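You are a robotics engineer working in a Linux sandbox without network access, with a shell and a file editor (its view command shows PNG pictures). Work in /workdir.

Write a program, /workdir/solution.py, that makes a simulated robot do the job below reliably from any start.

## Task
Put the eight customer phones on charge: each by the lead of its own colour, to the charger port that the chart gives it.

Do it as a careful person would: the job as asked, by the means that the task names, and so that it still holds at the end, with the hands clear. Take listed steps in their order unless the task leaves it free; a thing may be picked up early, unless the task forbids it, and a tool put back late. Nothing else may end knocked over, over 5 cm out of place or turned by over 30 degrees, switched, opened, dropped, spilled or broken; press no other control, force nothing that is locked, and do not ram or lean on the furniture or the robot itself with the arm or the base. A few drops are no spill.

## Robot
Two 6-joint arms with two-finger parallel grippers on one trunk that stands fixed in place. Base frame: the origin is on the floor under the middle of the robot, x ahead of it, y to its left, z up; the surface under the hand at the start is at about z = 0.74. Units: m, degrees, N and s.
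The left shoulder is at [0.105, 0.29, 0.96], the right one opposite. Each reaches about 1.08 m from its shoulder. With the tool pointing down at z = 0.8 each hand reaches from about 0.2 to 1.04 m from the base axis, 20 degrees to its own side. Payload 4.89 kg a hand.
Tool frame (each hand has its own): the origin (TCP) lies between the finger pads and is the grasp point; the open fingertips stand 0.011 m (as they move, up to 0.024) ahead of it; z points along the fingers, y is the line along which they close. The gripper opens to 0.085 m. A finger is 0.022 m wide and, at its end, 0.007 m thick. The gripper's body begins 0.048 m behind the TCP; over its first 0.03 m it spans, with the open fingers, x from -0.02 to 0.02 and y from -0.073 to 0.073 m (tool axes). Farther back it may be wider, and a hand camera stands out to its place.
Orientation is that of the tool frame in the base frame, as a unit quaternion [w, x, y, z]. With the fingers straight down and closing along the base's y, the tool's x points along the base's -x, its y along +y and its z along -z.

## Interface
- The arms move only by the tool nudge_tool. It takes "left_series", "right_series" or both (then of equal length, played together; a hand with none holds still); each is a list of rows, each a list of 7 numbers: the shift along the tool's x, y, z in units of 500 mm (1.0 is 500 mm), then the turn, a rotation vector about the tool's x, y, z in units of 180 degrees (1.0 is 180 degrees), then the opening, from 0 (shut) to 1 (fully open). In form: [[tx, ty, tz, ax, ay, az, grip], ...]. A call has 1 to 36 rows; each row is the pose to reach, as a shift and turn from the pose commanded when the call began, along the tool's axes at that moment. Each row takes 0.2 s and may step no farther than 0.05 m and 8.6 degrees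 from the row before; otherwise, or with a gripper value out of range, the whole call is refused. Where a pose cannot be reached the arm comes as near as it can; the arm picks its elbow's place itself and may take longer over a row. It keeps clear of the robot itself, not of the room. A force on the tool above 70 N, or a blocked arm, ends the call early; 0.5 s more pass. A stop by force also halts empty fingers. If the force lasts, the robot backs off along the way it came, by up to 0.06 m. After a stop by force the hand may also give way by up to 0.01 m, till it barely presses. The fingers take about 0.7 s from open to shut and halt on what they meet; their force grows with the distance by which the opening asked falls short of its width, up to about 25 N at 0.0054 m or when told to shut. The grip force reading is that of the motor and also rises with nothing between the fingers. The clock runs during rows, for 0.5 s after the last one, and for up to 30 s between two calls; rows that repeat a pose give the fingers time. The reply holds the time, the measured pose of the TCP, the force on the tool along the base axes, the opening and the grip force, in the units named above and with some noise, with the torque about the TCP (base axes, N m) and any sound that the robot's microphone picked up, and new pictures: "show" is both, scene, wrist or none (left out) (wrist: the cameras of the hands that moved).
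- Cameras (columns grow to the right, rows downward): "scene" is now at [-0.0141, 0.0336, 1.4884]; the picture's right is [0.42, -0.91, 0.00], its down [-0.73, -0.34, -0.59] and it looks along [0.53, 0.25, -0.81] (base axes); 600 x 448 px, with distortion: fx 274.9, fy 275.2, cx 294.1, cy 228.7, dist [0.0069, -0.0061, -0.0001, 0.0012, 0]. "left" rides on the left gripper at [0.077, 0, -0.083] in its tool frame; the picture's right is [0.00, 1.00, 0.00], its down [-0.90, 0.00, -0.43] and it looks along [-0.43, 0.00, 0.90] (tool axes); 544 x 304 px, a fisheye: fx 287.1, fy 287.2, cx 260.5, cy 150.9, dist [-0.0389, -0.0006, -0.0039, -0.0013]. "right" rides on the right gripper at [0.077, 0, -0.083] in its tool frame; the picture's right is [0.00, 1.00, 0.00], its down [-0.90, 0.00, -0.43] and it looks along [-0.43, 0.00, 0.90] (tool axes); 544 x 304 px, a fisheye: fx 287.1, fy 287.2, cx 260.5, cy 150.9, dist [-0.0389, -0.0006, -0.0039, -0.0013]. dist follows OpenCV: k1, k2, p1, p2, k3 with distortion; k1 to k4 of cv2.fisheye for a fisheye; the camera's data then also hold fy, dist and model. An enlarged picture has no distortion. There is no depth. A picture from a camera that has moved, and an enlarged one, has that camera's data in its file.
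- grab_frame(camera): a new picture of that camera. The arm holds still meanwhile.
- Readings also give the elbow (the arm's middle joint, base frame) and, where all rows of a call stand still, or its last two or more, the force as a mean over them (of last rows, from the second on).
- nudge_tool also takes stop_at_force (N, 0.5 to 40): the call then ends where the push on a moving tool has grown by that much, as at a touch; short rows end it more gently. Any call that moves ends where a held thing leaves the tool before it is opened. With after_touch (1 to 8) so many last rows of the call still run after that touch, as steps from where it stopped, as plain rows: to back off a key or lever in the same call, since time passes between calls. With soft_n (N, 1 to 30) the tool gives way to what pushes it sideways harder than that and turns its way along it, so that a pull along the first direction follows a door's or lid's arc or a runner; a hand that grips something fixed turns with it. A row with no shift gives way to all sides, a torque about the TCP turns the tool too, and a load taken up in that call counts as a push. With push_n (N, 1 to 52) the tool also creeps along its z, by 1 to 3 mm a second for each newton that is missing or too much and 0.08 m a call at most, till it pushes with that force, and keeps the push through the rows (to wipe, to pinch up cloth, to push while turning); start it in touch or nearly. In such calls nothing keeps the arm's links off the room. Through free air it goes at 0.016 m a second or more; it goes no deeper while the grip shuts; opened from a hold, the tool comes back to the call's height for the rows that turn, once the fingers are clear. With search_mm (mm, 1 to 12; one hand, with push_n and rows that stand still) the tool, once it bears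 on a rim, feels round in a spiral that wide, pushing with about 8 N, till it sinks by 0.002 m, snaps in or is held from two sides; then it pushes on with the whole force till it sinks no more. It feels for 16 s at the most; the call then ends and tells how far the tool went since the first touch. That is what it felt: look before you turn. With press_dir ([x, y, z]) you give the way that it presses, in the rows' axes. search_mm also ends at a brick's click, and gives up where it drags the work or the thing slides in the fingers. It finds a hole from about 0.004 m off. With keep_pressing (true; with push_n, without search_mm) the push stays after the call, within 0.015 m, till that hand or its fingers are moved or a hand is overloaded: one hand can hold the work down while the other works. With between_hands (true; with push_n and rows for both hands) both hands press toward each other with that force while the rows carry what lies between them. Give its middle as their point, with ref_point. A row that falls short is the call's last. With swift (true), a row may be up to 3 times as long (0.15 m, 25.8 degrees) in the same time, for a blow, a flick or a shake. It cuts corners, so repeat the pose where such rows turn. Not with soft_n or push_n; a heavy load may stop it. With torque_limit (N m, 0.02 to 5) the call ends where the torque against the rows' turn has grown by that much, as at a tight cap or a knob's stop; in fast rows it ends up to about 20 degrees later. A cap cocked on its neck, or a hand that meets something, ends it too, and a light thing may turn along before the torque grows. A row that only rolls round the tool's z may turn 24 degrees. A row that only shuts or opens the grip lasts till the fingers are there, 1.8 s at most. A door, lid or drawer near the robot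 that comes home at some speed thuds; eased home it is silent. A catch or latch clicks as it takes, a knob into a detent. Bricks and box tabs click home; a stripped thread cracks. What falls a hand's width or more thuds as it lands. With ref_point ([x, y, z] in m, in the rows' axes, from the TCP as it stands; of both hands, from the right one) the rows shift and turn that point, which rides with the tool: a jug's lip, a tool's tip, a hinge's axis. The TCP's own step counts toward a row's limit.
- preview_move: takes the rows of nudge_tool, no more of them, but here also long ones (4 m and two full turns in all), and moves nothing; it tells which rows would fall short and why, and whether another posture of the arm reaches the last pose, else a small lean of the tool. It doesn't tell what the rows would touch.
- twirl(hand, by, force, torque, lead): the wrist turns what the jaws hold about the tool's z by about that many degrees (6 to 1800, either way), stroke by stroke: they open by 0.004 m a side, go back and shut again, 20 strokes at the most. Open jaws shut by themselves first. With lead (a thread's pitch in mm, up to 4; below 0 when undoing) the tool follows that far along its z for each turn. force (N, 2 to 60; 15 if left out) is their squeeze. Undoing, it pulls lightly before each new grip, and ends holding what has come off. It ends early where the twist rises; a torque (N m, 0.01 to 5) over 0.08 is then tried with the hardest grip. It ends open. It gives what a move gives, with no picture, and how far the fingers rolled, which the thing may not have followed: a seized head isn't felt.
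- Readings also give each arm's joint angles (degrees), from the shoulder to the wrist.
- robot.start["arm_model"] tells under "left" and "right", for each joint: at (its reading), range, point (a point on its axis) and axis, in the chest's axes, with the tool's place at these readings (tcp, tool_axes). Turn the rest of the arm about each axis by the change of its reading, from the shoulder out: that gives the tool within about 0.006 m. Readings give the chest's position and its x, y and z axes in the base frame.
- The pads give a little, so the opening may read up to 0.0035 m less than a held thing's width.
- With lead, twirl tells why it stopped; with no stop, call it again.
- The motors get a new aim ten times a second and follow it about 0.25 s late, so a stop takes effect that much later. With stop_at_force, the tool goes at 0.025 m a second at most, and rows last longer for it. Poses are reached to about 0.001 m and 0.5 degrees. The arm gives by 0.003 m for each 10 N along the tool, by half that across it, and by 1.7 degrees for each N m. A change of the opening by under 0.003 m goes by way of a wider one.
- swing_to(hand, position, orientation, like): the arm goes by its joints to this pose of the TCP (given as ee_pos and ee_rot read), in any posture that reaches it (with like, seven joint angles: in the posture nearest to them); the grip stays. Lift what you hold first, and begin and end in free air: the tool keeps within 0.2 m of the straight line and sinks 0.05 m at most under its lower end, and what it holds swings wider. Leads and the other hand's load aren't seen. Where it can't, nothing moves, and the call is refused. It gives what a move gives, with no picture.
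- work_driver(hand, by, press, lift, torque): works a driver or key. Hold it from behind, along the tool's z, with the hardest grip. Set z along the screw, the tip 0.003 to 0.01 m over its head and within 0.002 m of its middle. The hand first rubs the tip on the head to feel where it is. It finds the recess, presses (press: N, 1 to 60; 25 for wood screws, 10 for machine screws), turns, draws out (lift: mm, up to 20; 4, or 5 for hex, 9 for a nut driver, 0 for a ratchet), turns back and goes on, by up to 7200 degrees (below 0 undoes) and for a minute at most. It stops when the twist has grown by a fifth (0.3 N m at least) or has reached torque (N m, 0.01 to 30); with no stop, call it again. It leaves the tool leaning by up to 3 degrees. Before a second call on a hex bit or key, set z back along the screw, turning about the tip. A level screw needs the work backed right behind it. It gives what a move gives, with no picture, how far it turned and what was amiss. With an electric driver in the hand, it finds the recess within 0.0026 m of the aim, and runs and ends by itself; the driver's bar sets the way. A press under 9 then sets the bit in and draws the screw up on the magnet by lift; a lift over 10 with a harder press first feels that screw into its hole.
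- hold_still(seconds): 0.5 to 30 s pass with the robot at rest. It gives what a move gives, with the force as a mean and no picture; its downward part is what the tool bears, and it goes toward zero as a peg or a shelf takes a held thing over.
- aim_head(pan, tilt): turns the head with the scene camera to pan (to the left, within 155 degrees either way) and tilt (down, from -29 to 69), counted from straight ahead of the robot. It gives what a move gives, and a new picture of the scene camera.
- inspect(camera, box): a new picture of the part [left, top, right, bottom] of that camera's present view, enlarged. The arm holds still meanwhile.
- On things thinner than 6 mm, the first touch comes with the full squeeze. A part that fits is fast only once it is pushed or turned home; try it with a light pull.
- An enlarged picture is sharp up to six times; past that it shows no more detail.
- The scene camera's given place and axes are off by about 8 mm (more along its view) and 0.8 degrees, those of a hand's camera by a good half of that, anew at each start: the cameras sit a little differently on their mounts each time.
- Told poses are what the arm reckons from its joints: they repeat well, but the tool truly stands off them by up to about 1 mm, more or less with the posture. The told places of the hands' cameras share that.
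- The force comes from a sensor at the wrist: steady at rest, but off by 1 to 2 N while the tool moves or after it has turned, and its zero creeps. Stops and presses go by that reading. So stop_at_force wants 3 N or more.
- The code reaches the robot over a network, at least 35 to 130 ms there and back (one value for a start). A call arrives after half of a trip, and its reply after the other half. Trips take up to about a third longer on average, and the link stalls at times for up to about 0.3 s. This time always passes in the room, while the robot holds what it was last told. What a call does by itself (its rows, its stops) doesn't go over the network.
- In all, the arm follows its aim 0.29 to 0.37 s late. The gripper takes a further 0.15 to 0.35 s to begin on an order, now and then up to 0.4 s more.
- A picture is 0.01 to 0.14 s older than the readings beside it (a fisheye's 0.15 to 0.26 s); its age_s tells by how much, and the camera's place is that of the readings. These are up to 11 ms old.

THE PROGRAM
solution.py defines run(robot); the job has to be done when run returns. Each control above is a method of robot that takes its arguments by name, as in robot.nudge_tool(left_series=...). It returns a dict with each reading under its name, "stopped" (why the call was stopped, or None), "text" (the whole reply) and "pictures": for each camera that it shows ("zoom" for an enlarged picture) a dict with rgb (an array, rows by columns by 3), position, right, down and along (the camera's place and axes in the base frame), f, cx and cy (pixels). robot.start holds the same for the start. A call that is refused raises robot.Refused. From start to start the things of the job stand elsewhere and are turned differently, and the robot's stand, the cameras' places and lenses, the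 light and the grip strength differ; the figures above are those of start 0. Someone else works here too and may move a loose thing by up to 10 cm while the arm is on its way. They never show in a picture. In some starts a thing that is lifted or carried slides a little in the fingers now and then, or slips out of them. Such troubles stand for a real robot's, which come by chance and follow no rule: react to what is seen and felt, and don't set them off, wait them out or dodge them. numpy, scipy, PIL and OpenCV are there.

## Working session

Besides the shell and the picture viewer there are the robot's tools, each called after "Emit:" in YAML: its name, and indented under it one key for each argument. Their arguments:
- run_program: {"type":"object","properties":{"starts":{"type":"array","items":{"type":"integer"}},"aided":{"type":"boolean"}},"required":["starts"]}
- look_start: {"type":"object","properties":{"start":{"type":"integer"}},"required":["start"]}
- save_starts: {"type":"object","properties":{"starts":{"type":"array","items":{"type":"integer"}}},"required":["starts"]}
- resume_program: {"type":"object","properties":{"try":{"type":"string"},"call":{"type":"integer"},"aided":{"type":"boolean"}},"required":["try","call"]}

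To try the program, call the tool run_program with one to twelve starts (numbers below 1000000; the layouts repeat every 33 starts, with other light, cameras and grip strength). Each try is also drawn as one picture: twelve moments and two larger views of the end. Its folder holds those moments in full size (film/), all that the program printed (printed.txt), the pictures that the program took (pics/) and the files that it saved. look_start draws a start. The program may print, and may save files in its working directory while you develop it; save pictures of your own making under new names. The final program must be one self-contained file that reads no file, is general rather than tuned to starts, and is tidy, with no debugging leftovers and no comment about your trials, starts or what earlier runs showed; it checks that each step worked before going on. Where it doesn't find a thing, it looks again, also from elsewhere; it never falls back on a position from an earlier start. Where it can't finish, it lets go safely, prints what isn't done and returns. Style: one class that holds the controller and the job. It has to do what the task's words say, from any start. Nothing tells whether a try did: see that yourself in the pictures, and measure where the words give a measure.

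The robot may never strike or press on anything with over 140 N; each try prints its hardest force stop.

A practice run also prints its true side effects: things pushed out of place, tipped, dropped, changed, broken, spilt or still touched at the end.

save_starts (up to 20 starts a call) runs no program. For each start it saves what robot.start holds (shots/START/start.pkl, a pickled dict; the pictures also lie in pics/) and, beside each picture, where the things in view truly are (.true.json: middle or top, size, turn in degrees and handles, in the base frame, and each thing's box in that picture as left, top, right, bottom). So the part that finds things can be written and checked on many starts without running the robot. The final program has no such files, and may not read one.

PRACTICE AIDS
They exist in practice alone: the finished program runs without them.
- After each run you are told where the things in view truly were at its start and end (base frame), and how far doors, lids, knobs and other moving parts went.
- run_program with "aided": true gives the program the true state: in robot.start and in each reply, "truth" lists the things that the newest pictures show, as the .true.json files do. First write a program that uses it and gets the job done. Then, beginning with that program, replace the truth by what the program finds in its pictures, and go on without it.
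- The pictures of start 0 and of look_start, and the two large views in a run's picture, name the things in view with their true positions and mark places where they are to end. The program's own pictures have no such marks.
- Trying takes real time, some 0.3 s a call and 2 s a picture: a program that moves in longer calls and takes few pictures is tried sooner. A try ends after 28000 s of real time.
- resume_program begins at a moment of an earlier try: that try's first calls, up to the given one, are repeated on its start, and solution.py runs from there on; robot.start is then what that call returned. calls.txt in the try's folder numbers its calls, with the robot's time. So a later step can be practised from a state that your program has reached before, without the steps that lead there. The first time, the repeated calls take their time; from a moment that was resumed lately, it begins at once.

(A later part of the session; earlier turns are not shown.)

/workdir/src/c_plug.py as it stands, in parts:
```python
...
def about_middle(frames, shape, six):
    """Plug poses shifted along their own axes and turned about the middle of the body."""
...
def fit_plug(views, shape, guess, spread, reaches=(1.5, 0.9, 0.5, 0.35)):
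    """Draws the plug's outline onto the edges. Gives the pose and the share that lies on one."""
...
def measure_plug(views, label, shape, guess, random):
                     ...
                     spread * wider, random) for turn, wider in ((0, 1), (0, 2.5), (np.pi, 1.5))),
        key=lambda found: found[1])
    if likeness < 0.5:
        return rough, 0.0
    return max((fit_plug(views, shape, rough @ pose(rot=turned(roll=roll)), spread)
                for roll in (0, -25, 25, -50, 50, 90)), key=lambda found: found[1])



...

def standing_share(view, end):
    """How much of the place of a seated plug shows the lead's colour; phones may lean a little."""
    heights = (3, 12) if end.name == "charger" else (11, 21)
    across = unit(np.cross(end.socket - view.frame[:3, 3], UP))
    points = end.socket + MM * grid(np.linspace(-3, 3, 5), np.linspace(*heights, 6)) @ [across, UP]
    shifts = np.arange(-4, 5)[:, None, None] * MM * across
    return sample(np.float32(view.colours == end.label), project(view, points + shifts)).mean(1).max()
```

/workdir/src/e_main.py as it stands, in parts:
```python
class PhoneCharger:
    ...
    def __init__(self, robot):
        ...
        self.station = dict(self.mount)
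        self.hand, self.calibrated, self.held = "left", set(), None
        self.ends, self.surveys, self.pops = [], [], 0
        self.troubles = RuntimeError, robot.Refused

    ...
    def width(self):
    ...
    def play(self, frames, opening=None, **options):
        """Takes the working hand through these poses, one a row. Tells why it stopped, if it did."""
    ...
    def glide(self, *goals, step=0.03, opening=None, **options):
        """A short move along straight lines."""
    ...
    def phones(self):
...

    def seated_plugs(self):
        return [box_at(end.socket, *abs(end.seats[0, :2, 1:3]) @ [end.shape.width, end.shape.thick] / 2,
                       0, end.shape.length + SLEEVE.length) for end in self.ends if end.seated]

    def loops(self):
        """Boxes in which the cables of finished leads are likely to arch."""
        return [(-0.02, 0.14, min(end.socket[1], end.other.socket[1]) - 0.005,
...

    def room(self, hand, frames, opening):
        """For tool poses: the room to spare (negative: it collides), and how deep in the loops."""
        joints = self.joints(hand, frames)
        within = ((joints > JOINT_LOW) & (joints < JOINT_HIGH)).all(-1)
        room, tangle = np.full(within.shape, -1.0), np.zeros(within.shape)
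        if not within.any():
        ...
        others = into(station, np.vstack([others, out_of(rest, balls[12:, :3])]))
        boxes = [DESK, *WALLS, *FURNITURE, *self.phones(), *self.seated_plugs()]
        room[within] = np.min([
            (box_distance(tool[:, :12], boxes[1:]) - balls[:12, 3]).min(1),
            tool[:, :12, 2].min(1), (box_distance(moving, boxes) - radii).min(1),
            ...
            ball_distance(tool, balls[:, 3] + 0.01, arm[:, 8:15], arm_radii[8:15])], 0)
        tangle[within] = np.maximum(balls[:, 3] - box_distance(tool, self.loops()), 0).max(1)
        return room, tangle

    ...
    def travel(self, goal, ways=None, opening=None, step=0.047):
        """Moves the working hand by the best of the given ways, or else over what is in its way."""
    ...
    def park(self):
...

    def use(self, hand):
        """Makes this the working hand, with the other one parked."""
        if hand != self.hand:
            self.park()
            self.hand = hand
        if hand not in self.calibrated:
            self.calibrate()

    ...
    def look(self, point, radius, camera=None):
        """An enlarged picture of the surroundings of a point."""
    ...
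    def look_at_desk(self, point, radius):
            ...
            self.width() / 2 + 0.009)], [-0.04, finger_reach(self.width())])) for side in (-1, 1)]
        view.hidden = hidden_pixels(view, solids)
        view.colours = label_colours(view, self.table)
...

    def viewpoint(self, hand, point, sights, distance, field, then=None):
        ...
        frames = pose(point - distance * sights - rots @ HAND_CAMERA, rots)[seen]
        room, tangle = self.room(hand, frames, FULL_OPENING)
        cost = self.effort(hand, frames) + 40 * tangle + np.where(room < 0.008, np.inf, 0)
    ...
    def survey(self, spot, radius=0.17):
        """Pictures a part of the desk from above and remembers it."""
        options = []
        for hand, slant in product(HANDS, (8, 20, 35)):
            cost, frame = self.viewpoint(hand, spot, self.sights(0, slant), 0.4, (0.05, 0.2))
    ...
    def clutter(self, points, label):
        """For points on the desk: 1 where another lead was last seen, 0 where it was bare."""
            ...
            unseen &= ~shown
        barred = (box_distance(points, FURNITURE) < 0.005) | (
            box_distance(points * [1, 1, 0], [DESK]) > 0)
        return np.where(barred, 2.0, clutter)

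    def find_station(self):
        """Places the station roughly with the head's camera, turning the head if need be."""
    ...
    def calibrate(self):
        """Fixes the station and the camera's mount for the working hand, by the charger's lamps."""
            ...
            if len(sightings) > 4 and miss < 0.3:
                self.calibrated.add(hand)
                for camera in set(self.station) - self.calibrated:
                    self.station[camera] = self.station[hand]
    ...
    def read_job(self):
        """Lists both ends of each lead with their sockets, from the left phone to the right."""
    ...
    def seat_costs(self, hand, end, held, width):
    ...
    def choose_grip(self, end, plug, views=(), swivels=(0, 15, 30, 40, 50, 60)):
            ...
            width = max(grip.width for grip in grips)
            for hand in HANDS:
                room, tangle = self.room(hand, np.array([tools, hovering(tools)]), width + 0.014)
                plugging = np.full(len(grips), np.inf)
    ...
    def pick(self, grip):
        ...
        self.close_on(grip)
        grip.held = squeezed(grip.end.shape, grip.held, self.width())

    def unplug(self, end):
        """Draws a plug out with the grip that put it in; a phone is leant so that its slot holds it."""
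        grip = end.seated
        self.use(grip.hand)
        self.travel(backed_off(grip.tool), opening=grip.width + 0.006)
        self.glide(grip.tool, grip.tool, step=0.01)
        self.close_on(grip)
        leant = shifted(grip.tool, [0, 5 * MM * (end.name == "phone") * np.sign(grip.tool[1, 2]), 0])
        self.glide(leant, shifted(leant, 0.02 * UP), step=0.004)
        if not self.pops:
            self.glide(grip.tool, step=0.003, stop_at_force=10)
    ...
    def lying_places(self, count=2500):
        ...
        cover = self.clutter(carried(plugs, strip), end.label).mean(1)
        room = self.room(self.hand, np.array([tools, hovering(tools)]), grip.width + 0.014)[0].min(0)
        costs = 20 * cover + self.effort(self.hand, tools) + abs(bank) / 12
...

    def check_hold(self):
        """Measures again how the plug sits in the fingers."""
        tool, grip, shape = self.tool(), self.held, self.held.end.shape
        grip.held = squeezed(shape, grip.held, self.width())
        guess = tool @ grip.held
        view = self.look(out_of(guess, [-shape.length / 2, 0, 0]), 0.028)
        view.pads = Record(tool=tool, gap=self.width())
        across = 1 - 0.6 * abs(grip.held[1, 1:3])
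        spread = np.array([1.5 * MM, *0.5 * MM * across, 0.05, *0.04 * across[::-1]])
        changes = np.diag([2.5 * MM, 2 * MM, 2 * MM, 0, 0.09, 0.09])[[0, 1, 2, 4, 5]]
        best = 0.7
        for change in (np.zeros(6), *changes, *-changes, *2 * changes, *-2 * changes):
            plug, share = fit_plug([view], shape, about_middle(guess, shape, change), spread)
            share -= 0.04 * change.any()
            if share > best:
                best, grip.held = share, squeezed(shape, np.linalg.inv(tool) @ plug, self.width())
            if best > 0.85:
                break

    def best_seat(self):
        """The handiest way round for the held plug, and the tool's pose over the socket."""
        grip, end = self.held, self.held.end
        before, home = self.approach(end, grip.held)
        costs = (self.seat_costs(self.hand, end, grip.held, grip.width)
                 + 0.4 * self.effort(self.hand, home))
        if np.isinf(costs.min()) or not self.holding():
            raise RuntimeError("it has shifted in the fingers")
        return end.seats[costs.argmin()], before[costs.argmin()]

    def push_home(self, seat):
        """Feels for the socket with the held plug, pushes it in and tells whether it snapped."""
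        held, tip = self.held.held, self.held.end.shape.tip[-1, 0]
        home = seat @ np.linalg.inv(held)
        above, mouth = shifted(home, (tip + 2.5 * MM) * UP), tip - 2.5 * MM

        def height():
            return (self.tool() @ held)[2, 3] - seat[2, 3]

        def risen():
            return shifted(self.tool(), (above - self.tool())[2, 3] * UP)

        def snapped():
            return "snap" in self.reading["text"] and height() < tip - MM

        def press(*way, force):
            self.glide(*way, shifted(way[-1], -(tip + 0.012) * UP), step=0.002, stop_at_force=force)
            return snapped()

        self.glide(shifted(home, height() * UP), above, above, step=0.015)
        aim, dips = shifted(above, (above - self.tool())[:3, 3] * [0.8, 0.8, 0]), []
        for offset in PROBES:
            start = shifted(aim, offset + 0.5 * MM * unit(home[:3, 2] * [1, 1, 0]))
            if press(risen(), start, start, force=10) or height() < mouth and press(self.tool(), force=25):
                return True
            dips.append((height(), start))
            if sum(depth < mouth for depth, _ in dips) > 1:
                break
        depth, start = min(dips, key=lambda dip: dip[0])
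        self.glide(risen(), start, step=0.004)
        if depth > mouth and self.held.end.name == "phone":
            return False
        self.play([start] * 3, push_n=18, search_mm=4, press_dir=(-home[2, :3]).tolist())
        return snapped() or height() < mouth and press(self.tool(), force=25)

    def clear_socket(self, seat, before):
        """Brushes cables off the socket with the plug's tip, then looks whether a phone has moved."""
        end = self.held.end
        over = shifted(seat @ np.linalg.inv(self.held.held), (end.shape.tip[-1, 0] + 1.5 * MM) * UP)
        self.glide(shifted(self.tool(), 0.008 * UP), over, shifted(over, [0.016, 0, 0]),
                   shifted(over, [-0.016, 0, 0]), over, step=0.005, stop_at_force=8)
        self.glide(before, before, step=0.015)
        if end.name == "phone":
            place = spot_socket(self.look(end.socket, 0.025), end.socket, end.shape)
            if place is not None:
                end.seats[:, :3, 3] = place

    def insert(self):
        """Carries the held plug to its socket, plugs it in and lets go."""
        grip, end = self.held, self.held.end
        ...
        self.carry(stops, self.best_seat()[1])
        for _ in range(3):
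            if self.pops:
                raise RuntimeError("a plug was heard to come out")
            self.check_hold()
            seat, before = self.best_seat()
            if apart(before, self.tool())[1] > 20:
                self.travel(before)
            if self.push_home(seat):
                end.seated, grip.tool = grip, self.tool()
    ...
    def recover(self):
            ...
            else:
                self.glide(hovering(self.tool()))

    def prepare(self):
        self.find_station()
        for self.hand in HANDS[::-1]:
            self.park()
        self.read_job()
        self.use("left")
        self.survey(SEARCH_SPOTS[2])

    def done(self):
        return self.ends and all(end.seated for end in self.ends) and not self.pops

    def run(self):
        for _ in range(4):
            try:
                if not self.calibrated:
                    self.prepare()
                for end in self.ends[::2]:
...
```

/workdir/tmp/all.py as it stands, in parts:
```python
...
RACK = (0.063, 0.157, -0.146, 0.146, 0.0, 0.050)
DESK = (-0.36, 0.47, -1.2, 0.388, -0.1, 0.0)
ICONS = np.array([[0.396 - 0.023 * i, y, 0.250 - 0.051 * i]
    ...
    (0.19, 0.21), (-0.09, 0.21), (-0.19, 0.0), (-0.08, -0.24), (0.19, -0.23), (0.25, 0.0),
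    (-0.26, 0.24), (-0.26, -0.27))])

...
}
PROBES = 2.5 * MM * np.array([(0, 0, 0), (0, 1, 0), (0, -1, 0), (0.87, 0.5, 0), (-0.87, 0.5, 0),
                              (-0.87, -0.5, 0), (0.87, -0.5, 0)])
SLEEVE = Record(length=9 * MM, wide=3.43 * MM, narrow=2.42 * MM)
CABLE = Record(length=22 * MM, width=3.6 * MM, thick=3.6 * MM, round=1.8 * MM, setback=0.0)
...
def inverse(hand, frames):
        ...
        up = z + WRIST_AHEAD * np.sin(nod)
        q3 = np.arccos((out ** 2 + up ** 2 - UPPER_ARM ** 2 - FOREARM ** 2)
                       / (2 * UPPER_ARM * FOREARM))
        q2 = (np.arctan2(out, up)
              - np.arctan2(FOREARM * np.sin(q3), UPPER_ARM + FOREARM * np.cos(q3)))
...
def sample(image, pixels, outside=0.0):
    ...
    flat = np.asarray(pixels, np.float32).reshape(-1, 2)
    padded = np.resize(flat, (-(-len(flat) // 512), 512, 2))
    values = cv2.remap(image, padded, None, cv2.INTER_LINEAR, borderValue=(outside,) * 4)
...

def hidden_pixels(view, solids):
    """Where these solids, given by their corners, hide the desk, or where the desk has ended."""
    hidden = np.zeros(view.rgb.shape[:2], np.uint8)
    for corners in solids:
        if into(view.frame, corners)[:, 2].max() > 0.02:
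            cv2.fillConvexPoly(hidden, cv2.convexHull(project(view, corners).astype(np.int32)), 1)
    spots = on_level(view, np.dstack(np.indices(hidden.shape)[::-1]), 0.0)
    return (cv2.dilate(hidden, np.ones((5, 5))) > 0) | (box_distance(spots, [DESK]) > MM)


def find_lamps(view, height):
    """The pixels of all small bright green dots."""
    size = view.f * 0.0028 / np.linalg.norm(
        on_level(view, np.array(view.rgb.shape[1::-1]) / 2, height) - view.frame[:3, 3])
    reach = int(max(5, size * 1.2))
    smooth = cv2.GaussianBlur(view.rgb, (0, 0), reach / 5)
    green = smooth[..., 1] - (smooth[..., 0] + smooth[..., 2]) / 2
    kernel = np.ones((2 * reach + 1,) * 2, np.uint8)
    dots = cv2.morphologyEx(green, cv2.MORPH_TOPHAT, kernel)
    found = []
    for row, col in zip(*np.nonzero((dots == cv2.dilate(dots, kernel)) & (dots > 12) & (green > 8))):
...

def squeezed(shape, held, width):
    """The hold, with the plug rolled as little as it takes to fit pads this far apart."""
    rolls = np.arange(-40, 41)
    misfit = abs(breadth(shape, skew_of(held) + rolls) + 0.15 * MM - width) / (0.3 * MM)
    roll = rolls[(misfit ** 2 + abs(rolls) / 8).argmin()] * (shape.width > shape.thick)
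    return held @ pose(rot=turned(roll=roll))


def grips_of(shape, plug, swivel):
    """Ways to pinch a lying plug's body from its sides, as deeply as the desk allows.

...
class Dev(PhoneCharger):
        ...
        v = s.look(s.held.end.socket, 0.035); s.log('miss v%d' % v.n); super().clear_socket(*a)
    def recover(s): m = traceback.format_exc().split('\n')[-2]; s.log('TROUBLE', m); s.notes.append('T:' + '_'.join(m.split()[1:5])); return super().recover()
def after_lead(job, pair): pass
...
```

```bash
cd /workdir && rm -rf tmp/src_v4 && cp -r src tmp/src_v4 && cat > tmp/e1.py <<'EOF'
exec(open('/workdir/tmp/ed.py').read())
sub('a_geom','DESK = (-0.36, 0.47','DESK = (-0.328, 0.47')
sub('a_geom','''PROBES = 2.5 * MM * np.array([(0, 0, 0), (0, 1, 0), (0, -1, 0), (0.87, 0.5, 0), (-0.87, 0.5, 0),
                              (-0.87, -0.5, 0), (0.87, -0.5, 0)])
''','')
sub('a_geom','(-0.26, 0.24), (-0.26, -0.27)','(-0.22, 0.24), (-0.22, -0.27)')
sub('a_geom','''        q3 = np.arccos((out ** 2 + up ** 2 - UPPER_ARM ** 2 - FOREARM ** 2)
                       / (2 * UPPER_ARM * FOREARM))
''','''        stretch = (out ** 2 + up ** 2 - UPPER_ARM ** 2 - FOREARM ** 2) / (2 * UPPER_ARM * FOREARM)
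        q3 = np.arccos(np.where(stretch < 1.02, np.minimum(stretch, 1), np.nan))
''')
sub('b_vis','padded = np.resize(flat, (-(-len(flat) // 512), 512, 2))','padded = np.resize(flat, (len(flat) // 512 + 1, 512, 2))')
fn('b_vis','hidden_pixels','''
def hidden_pixels(view, solids):
    """The pixels that these convex solids cover; each is given by its corners."""
    hidden = np.zeros(view.rgb.shape[:2], np.uint8)
    for corners in solids:
        depths = into(view.frame, corners)[:, 2] - 0.02
        cuts = [a + (b - a) * ahead / (ahead - behind)
                for (a, ahead), (b, behind) in product(zip(corners, depths), repeat=2)
                if ahead > 0 >= behind]
        if depths.max() > 0:
            pixels = project(view, np.vstack([corners[depths > 0], *cuts]))
            cv2.fillConvexPoly(hidden, cv2.convexHull(pixels.astype(np.int32)), 1)
    return cv2.dilate(hidden, np.ones((5, 5))) > 0


def beyond_desk(view):
    """The pixels that look past the desk's edges."""
    pixels = np.dstack(np.indices(view.rgb.shape[:2])[::-1])
    return box_distance(on_level(view, pixels, 0.0), [DESK]) > MM
''')
sub('e_main','view.hidden = hidden_pixels(view, solids)','view.hidden = hidden_pixels(view, solids) | beyond_desk(view)')
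fn('c_plug','standing_share','''
def standing_share(view, end):
    """How much of the place of a seated plug shows the lead's colour, its phone left aside."""
    heights, known = (3, 12), np.ones(view.colours.shape, np.float32)
    if end.name == "phone":
        phone = box_at(end.socket, COLOURS[end.colour].half, 7 * MM, 0.1, 0)
        heights, known = (10, 25), known * ~hidden_pixels(view, [box_corners(phone)])
    across = unit(np.cross(end.socket - view.frame[:3, 3], UP))
    points = end.socket + MM * grid(np.linspace(-2.5, 2.5, 5), np.linspace(*heights, 8)) @ [across, UP]
    pixels = project(view, points + np.arange(-4, 5)[:, None, None] * MM * across)
    return np.max(sample(known * (view.colours == end.label), pixels).mean(1)
                  / np.maximum(sample(known, pixels).mean(1), 0.55))
''')
sub('c_plug','''key=lambda found: found[1])



def spot_socket''','''key=lambda found: found[1])


def spot_socket''')
fn('d_grip','squeezed','''
def squeezed(shape, held, width):
    """The hold, with the plug rolled onto the pair of flats that fits pads this far apart."""
    if shape.width == shape.thick:
        return held
    rests, slack = np.array([0, 48, -48, 90]), np.array([15, 5, 5, 2])
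    off = (skew_of(held) - rests + 90) % 180 - 90
    best = (abs(breadth(shape, rests) - width) / MM + abs(off) / 90).argmin()
    return held @ pose(rot=turned(roll=(np.clip(off, -slack, slack) - off)[best]))
''')
fn('e_main','seated_plugs','''
    def seated_plugs(self):
        """Boxes round the seated plugs, each with the stiff first stretch of its cable."""
        return [box_at(end.socket, *abs(end.seats[0, :2, 1:3]) @ [end.shape.width, end.shape.thick] / 2,
                       0, end.shape.length + SLEEVE.length + 0.012) for end in self.ends if end.seated]
''')
fn('e_main','loops','''
    def loops(self, sway=0.0):
        """Boxes in which the cables of finished leads arch; they tend to sway to the left."""
        return [(-0.01 - sway / 5, 0.12 + sway / 2.5, min(end.socket[1], end.other.socket[1]) - sway / 10,
                 max(end.socket[1], end.other.socket[1]) + sway, 0.0, 0.215 + sway / 2)
                for end in self.ends if end.seated and end.name == "phone"]
''')
sub('e_main','''    def room(self, hand, frames, opening):
        """For tool poses: the room to spare (negative: it collides), and how deep in the loops."""
        joints = self.joints(hand, frames)
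        within = ((joints > JOINT_LOW) & (joints < JOINT_HIGH)).all(-1)
''','''    def room(self, hand, frames, opening, shy=False):
        """For tool poses: the room to spare (negative: it collides), and how deep in the loops.

        A shy hand treats the loops as solid. Each degree past a joint's limit counts as 2 mm.
        """
        joints = self.joints(hand, frames)
        excess = np.degrees(np.maximum(JOINT_LOW - joints, joints - JOINT_HIGH).max(-1))
        within = excess < 10
''')
sub('e_main','''*self.phones(), *self.seated_plugs()]
        room[within] = np.min([
''','''*self.phones(), *self.seated_plugs(), *shy * self.loops()]
        room[within] = np.min([
            np.where(excess[within] > 0, -2 * MM * excess[within], 1),
''')
sub('e_main','box_distance(tool, self.loops()), 0)','box_distance(tool, self.loops(0.05)), 0)')
sub('e_main','self.room(hand, frames, FULL_OPENING)','self.room(hand, frames, FULL_OPENING, shy=True)')
sub('e_main','self.room(hand, np.array([tools, hovering(tools)]), width + 0.014)','self.room(hand, np.array([tools, hovering(tools)]), width + 0.014, True)')
sub('e_main','self.room(self.hand, np.array([tools, hovering(tools)]), grip.width + 0.014)[0]','self.room(self.hand, np.array([tools, hovering(tools)]), grip.width + 0.014, True)[0]')
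sub('e_main','''        barred = (box_distance(points, FURNITURE) < 0.005) | (
            box_distance(points * [1, 1, 0], [DESK]) > 0)
        return np.where(barred, 2.0, clutter)''','''        clutter[box_distance(points, FURNITURE + WALLS) < 0.005] = 2.0
        return clutter + np.maximum(DESK[0] + 0.05 - points[..., 0], 0) / 0.01''')
fn('e_main','use','''
    def use(self, hand):
        """Makes this the working hand, with the other one parked."""
        if hand != self.hand:
            self.park()
            self.hand = hand
''')
sub('e_main','for hand, slant in product(HANDS, (8, 20, 35)):','for hand, slant in product(self.calibrated, (8, 20, 35)):')
sub('e_main','''            for hand in HANDS:
                room, tangle''','''            for hand in self.calibrated:
                room, tangle''')
sub('e_main','"left", set(), None','"left", [], None')
sub('e_main','''self.calibrated.add(hand)
                for camera in set(self.station) - self.calibrated:''','''self.calibrated.append(hand)
                for camera in self.station.keys() - self.calibrated:''')
fn('e_main','prepare','''
    def prepare(self):
        """Finds the station and reads the job. The left hand can do it alone if it must."""
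        self.calibrated = []
        self.find_station()
        for self.hand in HANDS:
            self.park()
        self.read_job()
        with suppress(*self.troubles):
            self.calibrate()
        self.use("left")
        self.calibrate()
        self.survey(SEARCH_SPOTS[2])
''')
sub('e_main','''        for self.hand in HANDS:
            self.park()
        self.read_job()
        with suppress(*self.troubles):
''','''        for self.hand in HANDS[::-1]:
            self.park()
        self.read_job()
        with suppress(*self.troubles):
            self.use("right")
''')
sub('e_main','''                if not self.calibrated:
                    self.prepare()''','''                if "left" not in self.calibrated:
                    self.prepare()''')
sub('e_main','''        grip.held = squeezed(grip.end.shape, grip.held, self.width())

    def unplug''','''        grip.held = squeezed(grip.end.shape, grip.held, self.width())
        grip.direct = grip.direct and self.seat_costs(self.hand, grip.end, grip.held, grip.width).min() < 20

    def draw_out(self):
        """Lifts the held plug out of its socket; a phone is leant so that its slot holds it back."""
        tool = self.tool()
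        leant = shifted(tool, [0, np.copysign(5 * MM, tool[1, 2]) * (self.held.end.name == "phone"), 0])
        self.glide(leant, shifted(leant, 0.02 * UP), step=0.004)

    def unplug''')
sub('e_main','''        """Draws a plug out with the grip that put it in; a phone is leant so that its slot holds it."""''','''        """Draws a seated plug out with the grip that put it in."""''')
sub('e_main','''        leant = shifted(grip.tool, [0, 5 * MM * (end.name == "phone") * np.sign(grip.tool[1, 2]), 0])
        self.glide(leant, shifted(leant, 0.02 * UP), step=0.004)
        if not self.pops:''','''        self.draw_out()
        if not self.pops:''')
fn('e_main','check_hold','''
    def check_hold(self):
        """Measures again how the plug sits in the fingers, and tells whether it was made out."""
        if not self.holding():
            raise RuntimeError("it slipped out of the fingers")
        tool, grip, shape = self.tool(), self.held, self.held.end.shape
        grip.held = squeezed(shape, grip.held, self.width())
        guess = tool @ grip.held
        view = self.look(out_of(guess, [-shape.length / 2, 0, 0]), 0.028)
        view.pads = Record(tool=tool, gap=self.width())
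        rolled = shape.width > shape.thick and abs(grip.held[1, 2]) > 0.07
        across = 1 - 0.6 * abs(grip.held[1, 1:3])
        spread = np.array([1.5 * MM, *0.5 * MM * across, 0.12 if rolled else 0.04, *0.04 * across[::-1]])
        steps = np.diag([2.5 * MM, 2 * MM, 2 * MM, 0.2, 0.09, 0.09])[[3] * int(rolled) + [0, 1, 2, 4, 5]]
        changes = [0 * spread] + [way * step for far in (1, 2) for step in steps for way in (far, -far)]
        best = 0.0
        for k, change in enumerate(changes):
            plug, share = fit_plug([view], shape, about_middle(guess, shape, change), spread)
            share -= 0.04 * change.any()
            if share > max(best, 0.7):
                grip.held = np.linalg.inv(tool) @ plug
            best = max(best, share)
            if best > 0.85 and k >= 2 * rolled:
                break
        return best > 0.6
''')
sub('e_main','''        if np.isinf(costs.min()) or not self.holding():
            raise''','''        if np.isinf(costs.min()) or into(grip.held, finger_corners(self.width()))[:, 0].max() > MM:
            raise''')
fn('e_main','push_home','''
    def push_home(self, seat):
        """Feels for the socket with the held plug, pushes it in and tells whether it snapped.

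        A phone rocks with a tip that is dragged across it, so that way it is tapped instead.
        """
        end, held = self.held.end, self.held.held
        tip, home = end.shape.tip[-1, 0], seat @ np.linalg.inv(held)
        above = shifted(home, (tip + 2.5 * MM) * UP)

        def height():
            return (self.tool() @ held)[2, 3] - seat[2, 3]

        def entered():
            return height() < tip - 2.5 * MM

        def risen():
            return shifted(self.tool(), (above - self.tool())[2, 3] * UP)

        def snapped():
            return "snap" in self.reading["text"] and height() < tip - MM

        def press(*way, force):
            self.glide(*way, shifted(way[-1], -(tip + 0.01) * UP), step=0.0016, stop_at_force=force)
            return snapped()

        self.glide(shifted(home, height() * UP), above, above, step=0.015)
        aim = shifted(above, (above - self.tool())[:3, 3] * [0.8, 0.8, 0]
                      + 0.5 * MM * unit(home[:3, 2] * [1, 1, 0]))
        for across in (0, 1.8 * MM, -1.8 * MM) if end.name == "phone" else [0]:
            start = shifted(aim, [0, across, 0])
            if press(risen(), start, start, force=8):
                return True
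            if not self.reading["stopped"]:
                break
            if entered() and press(self.tool(), force=25):
                return True
        else:
            start = shifted(aim, -1.5 * MM * UP)
            self.glide(risen(), aim, start, step=0.004)
            self.play([start] * 3, push_n=14 if end.name == "phone" else 18, search_mm=4,
                      press_dir=(-home[2, :3]).tolist())
            if snapped() or entered() and press(self.tool(), force=25):
                return True
        if entered():
            self.draw_out()
        else:
            self.glide(shifted(self.tool(), 0.008 * UP))
        return False
''')
fn('e_main','clear_socket','''
    def clear_socket(self, seat, before):
        """Brushes cables off the socket with the plug's tip, then looks whether a phone has moved."""
        end = self.held.end
        over = shifted(seat @ np.linalg.inv(self.held.held), (end.shape.tip[-1, 0] + 1.5 * MM) * UP)
        strokes = shifted(over, [(0.016, 0, 0), (-0.016, 0, 0)])
        strokes = strokes[self.room(self.hand, strokes, self.width())[0] > -2 * MM]
        self.glide(over, *strokes, over, step=0.005, stop_at_force=8)
        self.glide(before, before, step=0.015)
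        if end.name == "phone":
            place = spot_socket(self.look(end.socket, 0.025), end.socket, end.shape)
            if place is not None:
                end.seats[:, :3, 3] = place
''')
sub('e_main','''        for _ in range(3):
            if self.pops:
                raise RuntimeError("a plug was heard to come out")
            self.check_hold()
            seat, before = self.best_seat()
            if apart(before, self.tool())[1] > 20:
                self.travel(before)
            if self.push_home(seat):''','''        for along in (0, 1.3 * MM, -1.3 * MM):
            if self.pops:
                raise RuntimeError("a plug was heard to come out")
            if not self.check_hold() and along:
                break
            seat, before = self.best_seat()
            if apart(before, self.tool())[1] > 20:
                self.travel(before, [[]])
            if self.push_home(shifted(seat, [along, 0, 0])):''')
sub('e_main','''            else:
                self.glide(hovering(self.tool()))
''','''            elif self.tool()[2, 3] < 0.25:
                self.glide(hovering(self.tool()))
''')
sub('e_main','self.troubles = RuntimeError, robot.Refused','self.troubles = RuntimeError, ValueError, cv2.error, robot.Refused')
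sub('z_dev',"s.log('TROUBLE', m);","s.log('TROUBLE', m if 'RuntimeError' in m else traceback.format_exc());")
EOF
python tmp/e1.py && cat tmp/sim.py && sed -n 1,200p tmp/fake.py | cut -c1-220
```

```text
import glob,sys
exec(compile(''.join(open(f).read() for f in sorted(glob.glob('/workdir/src/[a-z]_*.py'))),'/workdir/tmp/all.py','exec'))
exec(open('/workdir/tmp/fake.py').read()); exec(open('/workdir/tmp/main.py').read())
SAVE=False
for n in sys.argv[1:]:
    print('START',n); run(Fake(int(n)%33,int(n)//33))
import pickle,sys,time
class Fake:
    class Refused(Exception): pass
    def __init__(s,n,seed=0):
        s.start=pickle.load(open(f'/workdir/shots/{n}/start.pkl','rb')); S,T=pickle.load(open('/workdir/tmp/layouts.pkl','rb'))[n]
        s.rnd=np.random.default_rng(n+seed*100); s.S=pose(S[:3,3],turned(s.rnd.uniform(-.3,.3))); s.clock=0; s.pics=0; s.calls=0; s.heard=''
        s.T={h:pose(s.start[h+'_ee_pos'],Rotation.from_quat(np.roll(s.start[h+'_ee_rot'],-1)).as_matrix()) for h in HANDS}; s.w={h:.085 for h in HANDS}; s.held=None
        s.mount={h:twist(s.rnd.normal(size=6)*[.003,.003,.003,.004,.004,.004]) for h in (*HANDS,'scene')}; s.lens=dict(s.start['pictures']); s.P={}; s.seated=set()
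        s.chart='blue red green yellow orange pink white purple'.split()
        for c,d in dict(red=(.22,.2),blue=(.14,.2),yellow=(.03,.21),green=(-.12,.16),white=(-.1,-.15),orange=(.03,-.19),purple=(.13,-.19),pink=(.22,-.16)).items():
            a,b=T.get(c+' charger plug'),T.get(c+' phone plug')
            if a and b:
                pa,pb=[into(s.S,t['centre']) for t in (a,b)]; v=pb-pa; yaw=np.degrees(np.arctan2(v[1],v[0]))-np.sign(d[1])*90
            else:
                yaw=-np.sign(d[1])*90+s.rnd.uniform(-40,40); pa=np.array([*d,0])+s.rnd.uniform(-.015,.015,3); pb=pa+.038*turned(yaw+np.sign(d[1])*90)[:,0]
            for nm,p in (('charger',pa),('phone',pb)): s.P[c,nm]=pose([*p[:2],s.shape(c,nm).thick/2],turned(yaw))@pose([.012,0,0])
    def shape(s,c,nm): return PLUGS['usb' if nm=='charger' else COLOURS[c].plug]
    def socket(s,c,nm): return PORTS[s.chart.index(c)] if nm=='charger' else SLOTS[list(COLOURS).index(c)]+COLOURS[c].height*UP
    def reply(s,stopped=None):
        r=dict(stopped=stopped,text=s.heard,clock=round(s.clock,1),pictures={}); s.heard=''; s.calls+=1
        for h in HANDS: r.update({h+'_ee_pos':s.T[h][:3,3].round(4),h+'_ee_rot':np.roll(Rotation.from_matrix(s.T[h][:3,:3]).as_quat(),1).round(3),h+'_gripper_width':s.w[h],h+'_wrist_force':[0,0,0],h+'_wrist_torque':[0,0,
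        return r
    def aim_head(s,pan,tilt):
        R=turned(pan,tilt); s.lens['scene']=dict(s.lens['scene'],along=R[:,0],right=-R[:,1],down=-R[:,2]); r=s.reply(); r['pictures']['scene']=s.lens['scene']; return r
    def hold_still(s,seconds): s.clock+=seconds; return s.reply()
    def nudge_tool(s,left_series=None,right_series=None,**kw):
        h='left' if left_series else 'right'; rows=np.array(left_series or right_series); assert len(rows)<=36 and 0<=rows[:,6].min() and rows[:,6].max()<=1
        F=[s.T[h]]+[s.T[h]@twist(r[:6]*[.5,.5,.5,np.pi,np.pi,np.pi]) for r in rows]; stopped=None
        for a,b in zip(F,F[1:]):
            d,g=apart(a,b); assert d<=.05 and g<=8.6,(d,g)
        s.T[h]=F[-1]; s.clock+=.2*len(rows)+.8; T=np.linalg.inv(s.S)@s.T[h]; w=rows[-1,6]*.085
        if s.held and s.held[0]==h:
            _,k,G=s.held; s.P[k]=T@G; d=s.P[k][:3,3]-s.socket(*k); o=(k[0],'phone' if k[1]=='charger' else 'charger')
            if np.hypot(*d[:2])<.002 and d[2]<-.002: s.T[h]=shifted(s.T[h],-d); s.P[k]=shifted(s.P[k],-d); s.heard='heard: snap'; stopped='force'; s.seated.add(k)
            if d[2]>.01 and k in s.seated: s.seated.discard(k); s.heard='heard: pop'
            if w>s.w[h]:
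                s.held=None; s.w[h]=w
                if k not in s.seated: s.P[k]=pose([*s.P[k][:2,3],s.shape(*k).thick/2],turned(np.degrees(np.arctan2(s.P[k][1,0],s.P[k][0,0]))))
                if o not in s.seated and k in s.seated:
                    y=s.rnd.uniform(175,230); e=s.rnd.random()<.3; s.P[o]=pose(s.socket(*k)*[1,1,0]+turned(y)[:,0]*s.rnd.uniform(.12,.17)+UP*(s.shape(*o).width if e else s.shape(*o).thick)/2,turned(y+s.rnd.uniform(-20,20
                elif o not in s.seated: s.P[o]=s.P[k]@pose([-.3,0,0],turned(180))
        else:
            s.w[h]=w
            for k,P in s.P.items():
                if w<.001 and np.linalg.norm(into(T,out_of(P,[-.013,0,0]))-[0,0,.02])<.008:
                    G=np.linalg.inv(T)@P; s.held=(h,k,G); s.w[h]=s.shape(*k).width if abs(G[1,1])>.7 else s.shape(*k).thick; s.clock+=1
        return s.reply(stopped)
    def inspect(s,camera,box):
        s.pics+=1; L=s.lens[camera]; told=view_of(L).told if camera=='scene' else s.T[camera]@pose(HAND_CAMERA,HAND_CAMERA_AXES)
        assert min(box)>=0 and box[2]<=L['rgb'].shape[1] and box[3]<=L['rgb'].shape[0],box
        c=(np.array(box,float).reshape(2,2)-[L['cx'],L['cy']])/L['f']
        if camera!='scene': r=np.linalg.norm(c,axis=1,keepdims=True); c*=np.tan(r*(1+.04*r*r))/r
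        f=544/(c[1]-c[0]).max(); cen=272-f*c.mean(0); v=Record(f=f,centre=cen,frame=np.linalg.inv(s.S)@told@s.mount[camera]); im=np.zeros((1632,1632,3),np.uint8); im[:]=WOOD
        def fill(P,col):
            if into(v.frame,P)[:,2].min()>.02: cv2.fillConvexPoly(im,cv2.convexHull(((project(v,P)*3+1)*16).astype(np.int32)),col,8,4)
        for k,P in s.P.items():
            if k in s.seated: continue
            sh=s.shape(*k)
            for part in [*plug_parts(sh)[:2],np.vstack([ring(x,.0036,.0036,.0018) for x in (-.02,-.1)])]: fill(out_of(P,part),COLOURS[k[0]].rgb)
        for p,c in zip(ICONS,s.chart): fill(box_corners(box_at(p,.005,.01,.015,.015)),COLOURS[c].rgb)
        for p,c in zip(SLOTS,COLOURS.values()): fill(box_corners(box_at(p,c.half,.005,0,c.height)),c.rgb)
        fill(box_corners(CHARGER),(50,50,50))
        for p in LAMPS: fill(p+ring(0,.0028,.0028,.0014)[:,::-1],(90,255,120))
        for k in s.seated:
            for part in plug_parts(s.shape(*k))[:2]: fill(out_of(s.P[k],part),[.8*c for c in COLOURS[k[0]].rgb])
        return dict(stopped=None,text='',pictures=dict(zoom=dict(rgb=cv2.GaussianBlur(cv2.resize(im,(544,544),interpolation=cv2.INTER_AREA),(0,0),.8),position=told[:3,3],right=told[:3,0],down=told[:3,1],along=told[:3,2],
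```

```bash
cd /workdir && cat > tmp/main.py <<'EOF'
LIMIT = 1700
def after_lead(job, pair):
    if job.robot.n > getattr(job, 'shot', 0): v = job.look(np.array([0.02, 0.0, 0.1]), 0.3, 'scene'); job.log('scene v%d' % v.n); job.shot = job.robot.n
def main(job):
    try: job.run()
    except TimeoutError: job.log('TIMEOUT'); job.notes.append('TIMEOUT')
    v = job.look(np.array((0.05, 0, 0.1)), 0.2, 'scene'); job.log('final scene v%d' % v.n); job.notes.append('|%.0f|' % job.reading['clock'])
EOF
(timeout 560 python tmp/sim.py 8 0 > tmp/o1.txt 2>&1 &) ; timeout 560 python tmp/sim.py 3 25 > tmp/o2.txt 2>&1; sleep 5; grep -h -e START -e END -e TROUBLE -e Error -e calibrated -e seen -e 'GRIP.* right' tmp/o1.txt tmp/o2.txt | cut -c1-220
```

```text
START 8
[14 27 3] calibrated right (678.0 304.0 740.0 | 0.0 0.0 -0.1) (2.7 2.9 4.2 | 0.2 -0.0 0.2)
[25 42 3] calibrated left (678.0 304.0 740.0 | 0.0 0.0 -0.1) (-4.0 -4.0 -1.1 | -0.5 -0.0 -0.2)
[356 546 43] TROUBLE RuntimeError: its plug did not go into the socket
[396 613 45] TROUBLE RuntimeError: its plug did not go into the socket
[436 679 48] TROUBLE RuntimeError: its plug did not go into the socket
[653 1026 71] seen 1.00 1.00 1.00 1.00 1.00 1.00 1.00 1.00 1.00 1.00 1.00 1.00 1.00 0.97 1.00 1.00 v170
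[813 1206 93] seen 1.00 1.00 1.00 1.00 1.00 1.00 1.00 1.00 1.00 1.00 1.00 1.00 1.00 0.89 1.00 1.00 v217
[971 1386 115] seen 1.00 1.00 1.00 1.00 1.00 1.00 1.00 1.00 1.00 1.00 1.00 1.00 1.00 0.90 1.00 1.00 v262
[1131 1565 136] seen 1.00 1.00 1.00 1.00 1.00 1.00 1.00 1.00 1.00 1.00 1.00 1.00 1.00 0.82 1.00 0.92 v309
[1133 1568 136] END seated 15 pics 310 real 136 lay:reph lay:blph lay:blph lay:blph lay:blph lay:blph lay:blph lay:blph lay:blph lay:yeph lay:grph MISS:grph MISS:grph MISS:grph T:its_plug_did_not lay:grph MISS:grph MISS:
START 0
[14 22 2] calibrated right (528.0 204.0 739.9 | 0.0 0.0 0.0) (2.9 -2.1 -3.7 | -0.1 -0.0 -0.5)
[25 39 3] calibrated left (528.0 204.0 740.0 | 0.0 0.0 0.1) (-0.4 1.9 0.3 | -0.1 0.1 0.3)
[133 217 14] TROUBLE RuntimeError: it has shifted in the fingers
[150 245 15] TROUBLE RuntimeError: it has shifted in the fingers
[167 274 17] TROUBLE RuntimeError: it has shifted in the fingers
START 3
[14 19 3] calibrated right (678.0 154.0 740.0 | 0.0 0.0 -0.2) (-0.7 -2.6 9.9 | 0.0 -0.1 -0.1)
[25 35 3] calibrated left (678.0 154.0 740.0 | 0.0 0.0 -0.3) (-7.7 1.3 -1.7 | -0.1 -0.1 -0.4)
[291 468 35] GRIP phone right direct 1 slope 65 side 1 width 13 open 27 crowd 0.00 flaw 0.0 skew -1 sw 0 cost 1.1
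[307 493 36] GRIP charger right direct 1 slope 58 side -1 width 17 open 31 crowd 0.00 flaw 0.0 skew 0 sw 0 cost 1.0
[325 524 38] GRIP phone right direct 0 slope 90 side -1 width 10 open 24 crowd 0.00 flaw 0.0 skew 91 sw 0 cost 7.3
[339 542 41] GRIP phone right direct 1 slope 58 side -1 width 10 open 24 crowd 0.00 flaw 0.0 skew 1 sw 0 cost 1.2
[360 576 42] GRIP charger right direct 1 slope 65 side 1 width 17 open 31 crowd 0.00 flaw 0.0 skew -0 sw 0 cost 1.1
[378 612 45] GRIP phone right direct 0 slope 85 side 1 width 13 open 27 crowd 0.00 flaw 0.0 skew 0 sw 0 cost 7.1
[392 630 47] GRIP phone right direct 0 slope 85 side 1 width 13 open 27 crowd 0.00 flaw 0.0 skew 0 sw 0 cost 7.1
[406 647 50] GRIP phone right direct 0 slope 85 side 1 width 13 open 27 crowd 0.00 flaw 0.0 skew 0 sw 0 cost 7.1
[420 664 52] GRIP phone right direct 0 slope 85 side 1 width 13 open 27 crowd 0.00 flaw 0.0 skew -0 sw 0 cost 7.1
[434 681 54] GRIP phone right direct 0 slope 85 side 1 width 13 open 27 crowd 0.00 flaw 0.0 skew -0 sw 0 cost 7.1
[448 699 57] GRIP phone right direct 0 slope 85 side 1 width 13 open 27 crowd 0.00 flaw 0.0 skew -0 sw 0 cost 7.1
[462 716 59] GRIP phone right direct 0 slope 85 side 1 width 13 open 27 crowd 0.00 flaw 0.0 skew 0 sw 0 cost 7.1
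[476 733 61] GRIP phone right direct 0 slope 85 side 1 width 13 open 27 crowd 0.00 flaw 0.0 skew -0 sw 0 cost 7.1
[490 750 63] GRIP phone right direct 0 slope 85 side 1 width 13 open 27 crowd 0.00 flaw 0.0 skew -0 sw 0 cost 7.1
[505 769 66] GRIP charger right direct 0 slope 85 side 1 width 24 open 38 crowd 0.00 flaw 1.5 skew -0 sw -15 cost 8.6
[520 795 68] GRIP charger right direct 1 slope 58 side 1 width 17 open 31 crowd 0.00 flaw 0.0 skew 0 sw 0 cost 0.9
[537 827 70] GRIP phone right direct 1 slope 72 side 1 width 8 open 22 crowd 0.00 flaw 0.0 skew 90 sw 0 cost 5.0
[556 849 71] seen 1.00 1.00 1.00 1.00 1.00 0.99 1.00 1.00 1.00 0.99 1.00 1.00 1.00 1.00 1.00 0.95 v137
[564 859 72] GRIP phone right direct 0 slope 85 side 1 width 13 open 27 crowd 0.00 flaw 0.0 skew 0 sw 0 cost 7.1
[578 876 74] GRIP phone right direct 0 slope 85 side 1 width 13 open 27 crowd 0.00 flaw 0.0 skew -0 sw 0 cost 7.1
[592 893 76] GRIP phone right direct 0 slope 85 side 1 width 13 open 27 crowd 0.00 flaw 0.0 skew -0 sw 0 cost 7.1
[606 910 78] GRIP phone right direct 0 slope 85 side 1 width 13 open 27 crowd 0.00 flaw 0.0 skew -0 sw 0 cost 7.1
[620 928 80] GRIP phone right direct 0 slope 85 side 1 width 13 open 27 crowd 0.00 flaw 0.0 skew -0 sw 0 cost 7.1
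[634 945 82] GRIP phone right direct 0 slope 85 side 1 width 13 open 27 crowd 0.00 flaw 0.0 skew -0 sw 0 cost 7.1
[648 962 84] GRIP phone right direct 0 slope 85 side 1 width 13 open 27 crowd 0.00 flaw 0.0 skew -0 sw 0 cost 7.1
[662 980 86] GRIP phone right direct 0 slope 85 side 1 width 13 open 27 crowd 0.00 flaw 0.0 skew -0 sw 0 cost 7.1
[676 996 88] GRIP phone right direct 0 slope 85 side 1 width 13 open 27 crowd 0.00 flaw 0.0 skew -0 sw 0 cost 7.1
[690 1013 90] GRIP phone right direct 0 slope 85 side 1 width 13 open 27 crowd 0.00 flaw 0.0 skew -0 sw 0 cost 7.1
[712 1029 92] seen 1.00 1.00 1.00 1.00 1.00 1.00 1.00 1.00 1.00 1.00 1.00 0.96 1.00 1.00 1.00 1.00 v180
[720 1039 93] GRIP phone right direct 0 slope 85 side 1 width 13 open 27 crowd 0.00 flaw 0.0 skew -1 sw 0 cost 7.1
[734 1057 95] GRIP phone right direct 0 slope 85 side 1 width 13 open 27 crowd 0.00 flaw 0.0 skew -0 sw 0 cost 7.1
[748 1074 97] GRIP phone right direct 0 slope 85 side 1 width 13 open 27 crowd 0.00 flaw 0.0 skew -0 sw 0 cost 7.1
[762 1091 99] GRIP phone right direct 0 slope 85 side 1 width 13 open 27 crowd 0.00 flaw 0.0 skew -0 sw 0 cost 7.1
[776 1108 101] GRIP phone right direct 0 slope 85 side 1 width 13 open 27 crowd 0.00 flaw 0.0 skew 0 sw 0 cost 7.1
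[790 1125 104] GRIP phone right direct 0 slope 85 side 1 width 13 open 27 crowd 0.00 flaw 0.0 skew -0 sw 0 cost 7.1
[804 1142 106] GRIP phone right direct 0 slope 85 side 1 width 13 open 27 crowd 0.00 flaw 0.0 skew -0 sw 0 cost 7.1
[818 1159 108] GRIP phone right direct 0 slope 85 side 1 width 13 open 27 crowd 0.00 flaw 0.0 skew -0 sw 0 cost 7.1
[832 1176 110] GRIP phone right direct 0 slope 85 side 1 width 13 open 27 crowd 0.00 flaw 0.0 skew -0 sw 0 cost 7.1
[846 1194 112] GRIP phone right direct 0 slope 85 side 1 width 13 open 27 crowd 0.00 flaw 0.0 skew -0 sw 0 cost 7.1
[873 1210 115] seen 1.00 1.00 1.00 1.00 1.00 1.00 1.00 1.00 1.00 1.00 1.00 0.95 1.00 1.00 1.00 0.90 v228
[881 1220 116] GRIP phone right direct 0 slope 85 side 1 width 13 open 27 crowd 0.00 flaw 0.0 skew -1 sw 0 cost 7.1
[895 1237 118] GRIP phone right direct 0 slope 85 side 1 width 13 open 27 crowd 0.00 flaw 0.0 skew 0 sw 0 cost 7.1
[909 1255 120] GRIP phone right direct 0 slope 85 side 1 width 13 open 27 crowd 0.00 flaw 0.0 skew -0 sw 0 cost 7.1
[923 1272 122] GRIP phone right direct 0 slope 85 side 1 width 13 open 27 crowd 0.00 flaw 0.0 skew -0 sw 0 cost 7.1
[937 1289 125] GRIP phone right direct 0 slope 85 side 1 width 13 open 27 crowd 0.00 flaw 0.0 skew -0 sw 0 cost 7.1
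[951 1306 127] GRIP phone right direct 0 slope 85 side 1 width 13 open 27 crowd 0.00 flaw 0.0 skew -0 sw 0 cost 7.1
[965 1323 129] GRIP phone right direct 0 slope 85 side 1 width 13 open 27 crowd 0.00 flaw 0.0 skew -0 sw 0 cost 7.1
[979 1341 131] GRIP phone right direct 0 slope 85 side 1 width 13 open 27 crowd 0.00 flaw 0.0 skew 0 sw 0 cost 7.1
[993 1358 133] GRIP phone right direct 0 slope 85 side 1 width 13 open 27 crowd 0.00 flaw 0.0 skew -0 sw 0 cost 7.1
[1007 1375 135] GRIP phone right direct 0 slope 85 side 1 width 13 open 27 crowd 0.00 flaw 0.0 skew -0 sw 0 cost 7.1
[1031 1391 137] seen 1.00 1.00 1.00 1.00 1.00 1.00 1.00 1.00 1.00 1.00 1.00 1.00 1.00 1.00 1.00 1.00 v273
[1033 1394 137] END seated 15 pics 274 real 137 lay:reph lay:blph lay:yeph lay:grph lay:orph lay:puph lay:puph lay:puph lay:puph lay:puph lay:puph lay:puph lay:puph lay:puph lay:puph lay:puph lay:puph lay:puph lay:puph l
START 25
[16 25 2] calibrated right (528.0 204.0 740.0 | 0.0 0.0 -0.2) (-1.6 6.7 5.8 | -0.1 -0.0 0.2)
[27 42 3] calibrated left (528.0 204.0 740.0 | 0.0 0.0 -0.2) (-0.0 -1.6 -6.8 | -0.0 0.2 0.2)
[221 365 24] GRIP phone right direct 1 slope 58 side -1 width 13 open 27 crowd 0.00 flaw 0.0 skew -0 sw 0 cost 0.8
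[396 663 41] seen 1.00 1.00 1.00 1.00 1.00 1.00 1.00 1.00 1.00 1.00 1.00 1.00 1.00 0.94 1.00 0.89 v103
[398 666 41] END seated 16 pics 104 real 41 lay:blph lay:grph lay:orph |666|
```

```bash
cd /workdir && sleep 20; awk '/===== blue/{on=1} /===== yellow/{if(on)exit} on' tmp/o1.txt | grep -e measured -e GRIP | cut -c1-170 | head -20; grep -h -e END tmp/o1.txt | cut -c1-300; awk '/START 0/{on=1} on' tmp/o1.txt | grep -B8 -m1 TROUBLE | cut -c1-200; cat tmp/t8.py
```

```text
[96 158 10] measured [29, 30] (154.8 177.7 4.7 | -78 0 -0) 1.00
[96 158 10] GRIP charger left direct 0 slope 90 side 1 width 17 open 31 crowd 0.00 flaw 0.0 skew -0 sw 0 cost 7.7
[109 181 12] measured [31, 32] (-232.8 -189.4 4.8 | -116 0 -0) 1.00
[109 181 12] GRIP charger left direct 1 slope 42 side 1 width 17 open 31 crowd 0.00 flaw 0.0 skew -0 sw 0 cost 0.3
[126 210 14] measured [35, 36] (-156.0 110.8 4.2 | -163 -0 0) 0.93
[126 210 14] GRIP phone left direct 0 slope 85 side 1 width 13 open 27 crowd 0.00 flaw 0.0 skew 0 sw 0 cost 7.1
[140 228 16] measured [38, 39] (-216.1 63.6 4.2 | -167 0 -0) 0.99
[140 228 16] GRIP phone left direct 0 slope 85 side 1 width 13 open 27 crowd 0.00 flaw 0.0 skew -0 sw 0 cost 7.1
[154 245 18] measured [41, 42] (-216.1 63.7 4.2 | -168 0 0) 1.00
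[154 245 18] GRIP phone left direct 0 slope 85 side 1 width 13 open 27 crowd 0.00 flaw 0.0 skew 0 sw 0 cost 7.1
[168 262 20] measured [44, 45] (-216.0 63.5 4.2 | -168 -0 -0) 0.99
[168 262 20] GRIP phone left direct 0 slope 85 side 1 width 13 open 27 crowd 0.00 flaw 0.0 skew -0 sw 0 cost 7.1
[182 279 22] measured [47, 48] (-216.1 64.0 4.2 | -167 -0 -0) 0.99
[182 279 22] GRIP phone left direct 0 slope 85 side 1 width 13 open 27 crowd 0.00 flaw 0.0 skew -0 sw 0 cost 7.1
[196 296 24] measured [50, 51] (-215.8 62.1 4.2 | -167 -0 -0) 1.00
[196 296 24] GRIP phone left direct 0 slope 85 side 1 width 13 open 27 crowd 0.00 flaw 0.0 skew -0 sw 0 cost 7.1
[210 313 26] measured [53, 54] (-215.4 60.4 4.2 | -167 -0 0) 0.99
[210 313 26] GRIP phone left direct 0 slope 85 side 1 width 13 open 27 crowd 0.00 flaw 0.0 skew 0 sw 0 cost 7.1
[224 330 28] measured [56, 57] (-215.9 62.8 4.2 | -167 -0 -0) 0.99
[224 330 28] GRIP phone left direct 0 slope 85 side 1 width 13 open 27 crowd 0.00 flaw 0.0 skew -0 sw 0 cost 7.1
[1133 1568 136] END seated 15 pics 310 real 136 lay:reph lay:blph lay:blph lay:blph lay:blph lay:blph lay:blph lay:blph lay:blph lay:yeph lay:grph MISS:grph MISS:grph MISS:grph T:its_plug_did_not lay:grph MISS:grph MISS:grph MISS:grph T:its_plug_did_not lay:grph MISS:grph MISS:grph MISS:grph T:its_p
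[481 801 50] END seated 16 pics 121 real 50 lay:reph lay:blph T:it_has_shifted_in lay:blph T:it_has_shifted_in lay:blph T:it_has_shifted_in lay:blph lay:yeph lay:grph lay:orph |801|
[127 207 13] GRIP phone left direct 1 slope 58 side -1 width 13 open 27 crowd 0.00 flaw 0.0 skew -0 sw 0 cost 1.0
[128 208 13]   mv l 2 (-190.8 56.9 41.9 | -154 -32 0) err [ 0.1 -0.1 -0.2] F [0 0 0] w 27.0 
[129 209 13]   mv l 4 (-190.8 56.9 25.9 | -154 -32 0) err [ 0.1 -0.1 -0.2] F [0 0 0] w 27.0 
[130 211 13]   mv l 1 (-190.8 56.9 25.9 | -154 -32 0) err [ 0.1 -0.1 -0.2] F [0 0 0] w 13.0 
[131 213 13]   mv l 3 (-175.6 64.4 70.9 | -154 -32 0) err [ 0.  -0.  -0.1] F [0 0 0] w 13.0 
[132 217 13]   mv l 19 (109.9 51.1 213.5 | -90 58 0) err [-0.1  0.2  0.1] F [0 0 0] w 13.0 
[133 217 14] hold v38 (-4.4 0.0 -0.8 | -0.1 1.7 0.0) 0.00 0.74 n21
The blue lead: it has shifted in the fingers.
[133 217 14] TROUBLE RuntimeError: it has shifted in the fingers
exec(open('tmp/env.py').read())
for a in sys.argv[1:]:
    d,n,c,k=a.split(':'); j,e=JOBRUN(d,(c,k)); h,w=HELD(d,int(n)); b,home=j.approach(e,h); print(a,E(j.station['left']),'skew %.0f w %.1f'%(skew_of(h),w*1000))
    for i in range(len(b))[:4]: print('  ',E(home[i]@pose(rot=FINGERS_DOWN)),[WHY(j,'left',F,w+.008) for F in (b[i],home[i],backed_off(home[i]))],np.degrees(j.joints('left',home[i])).round())
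```

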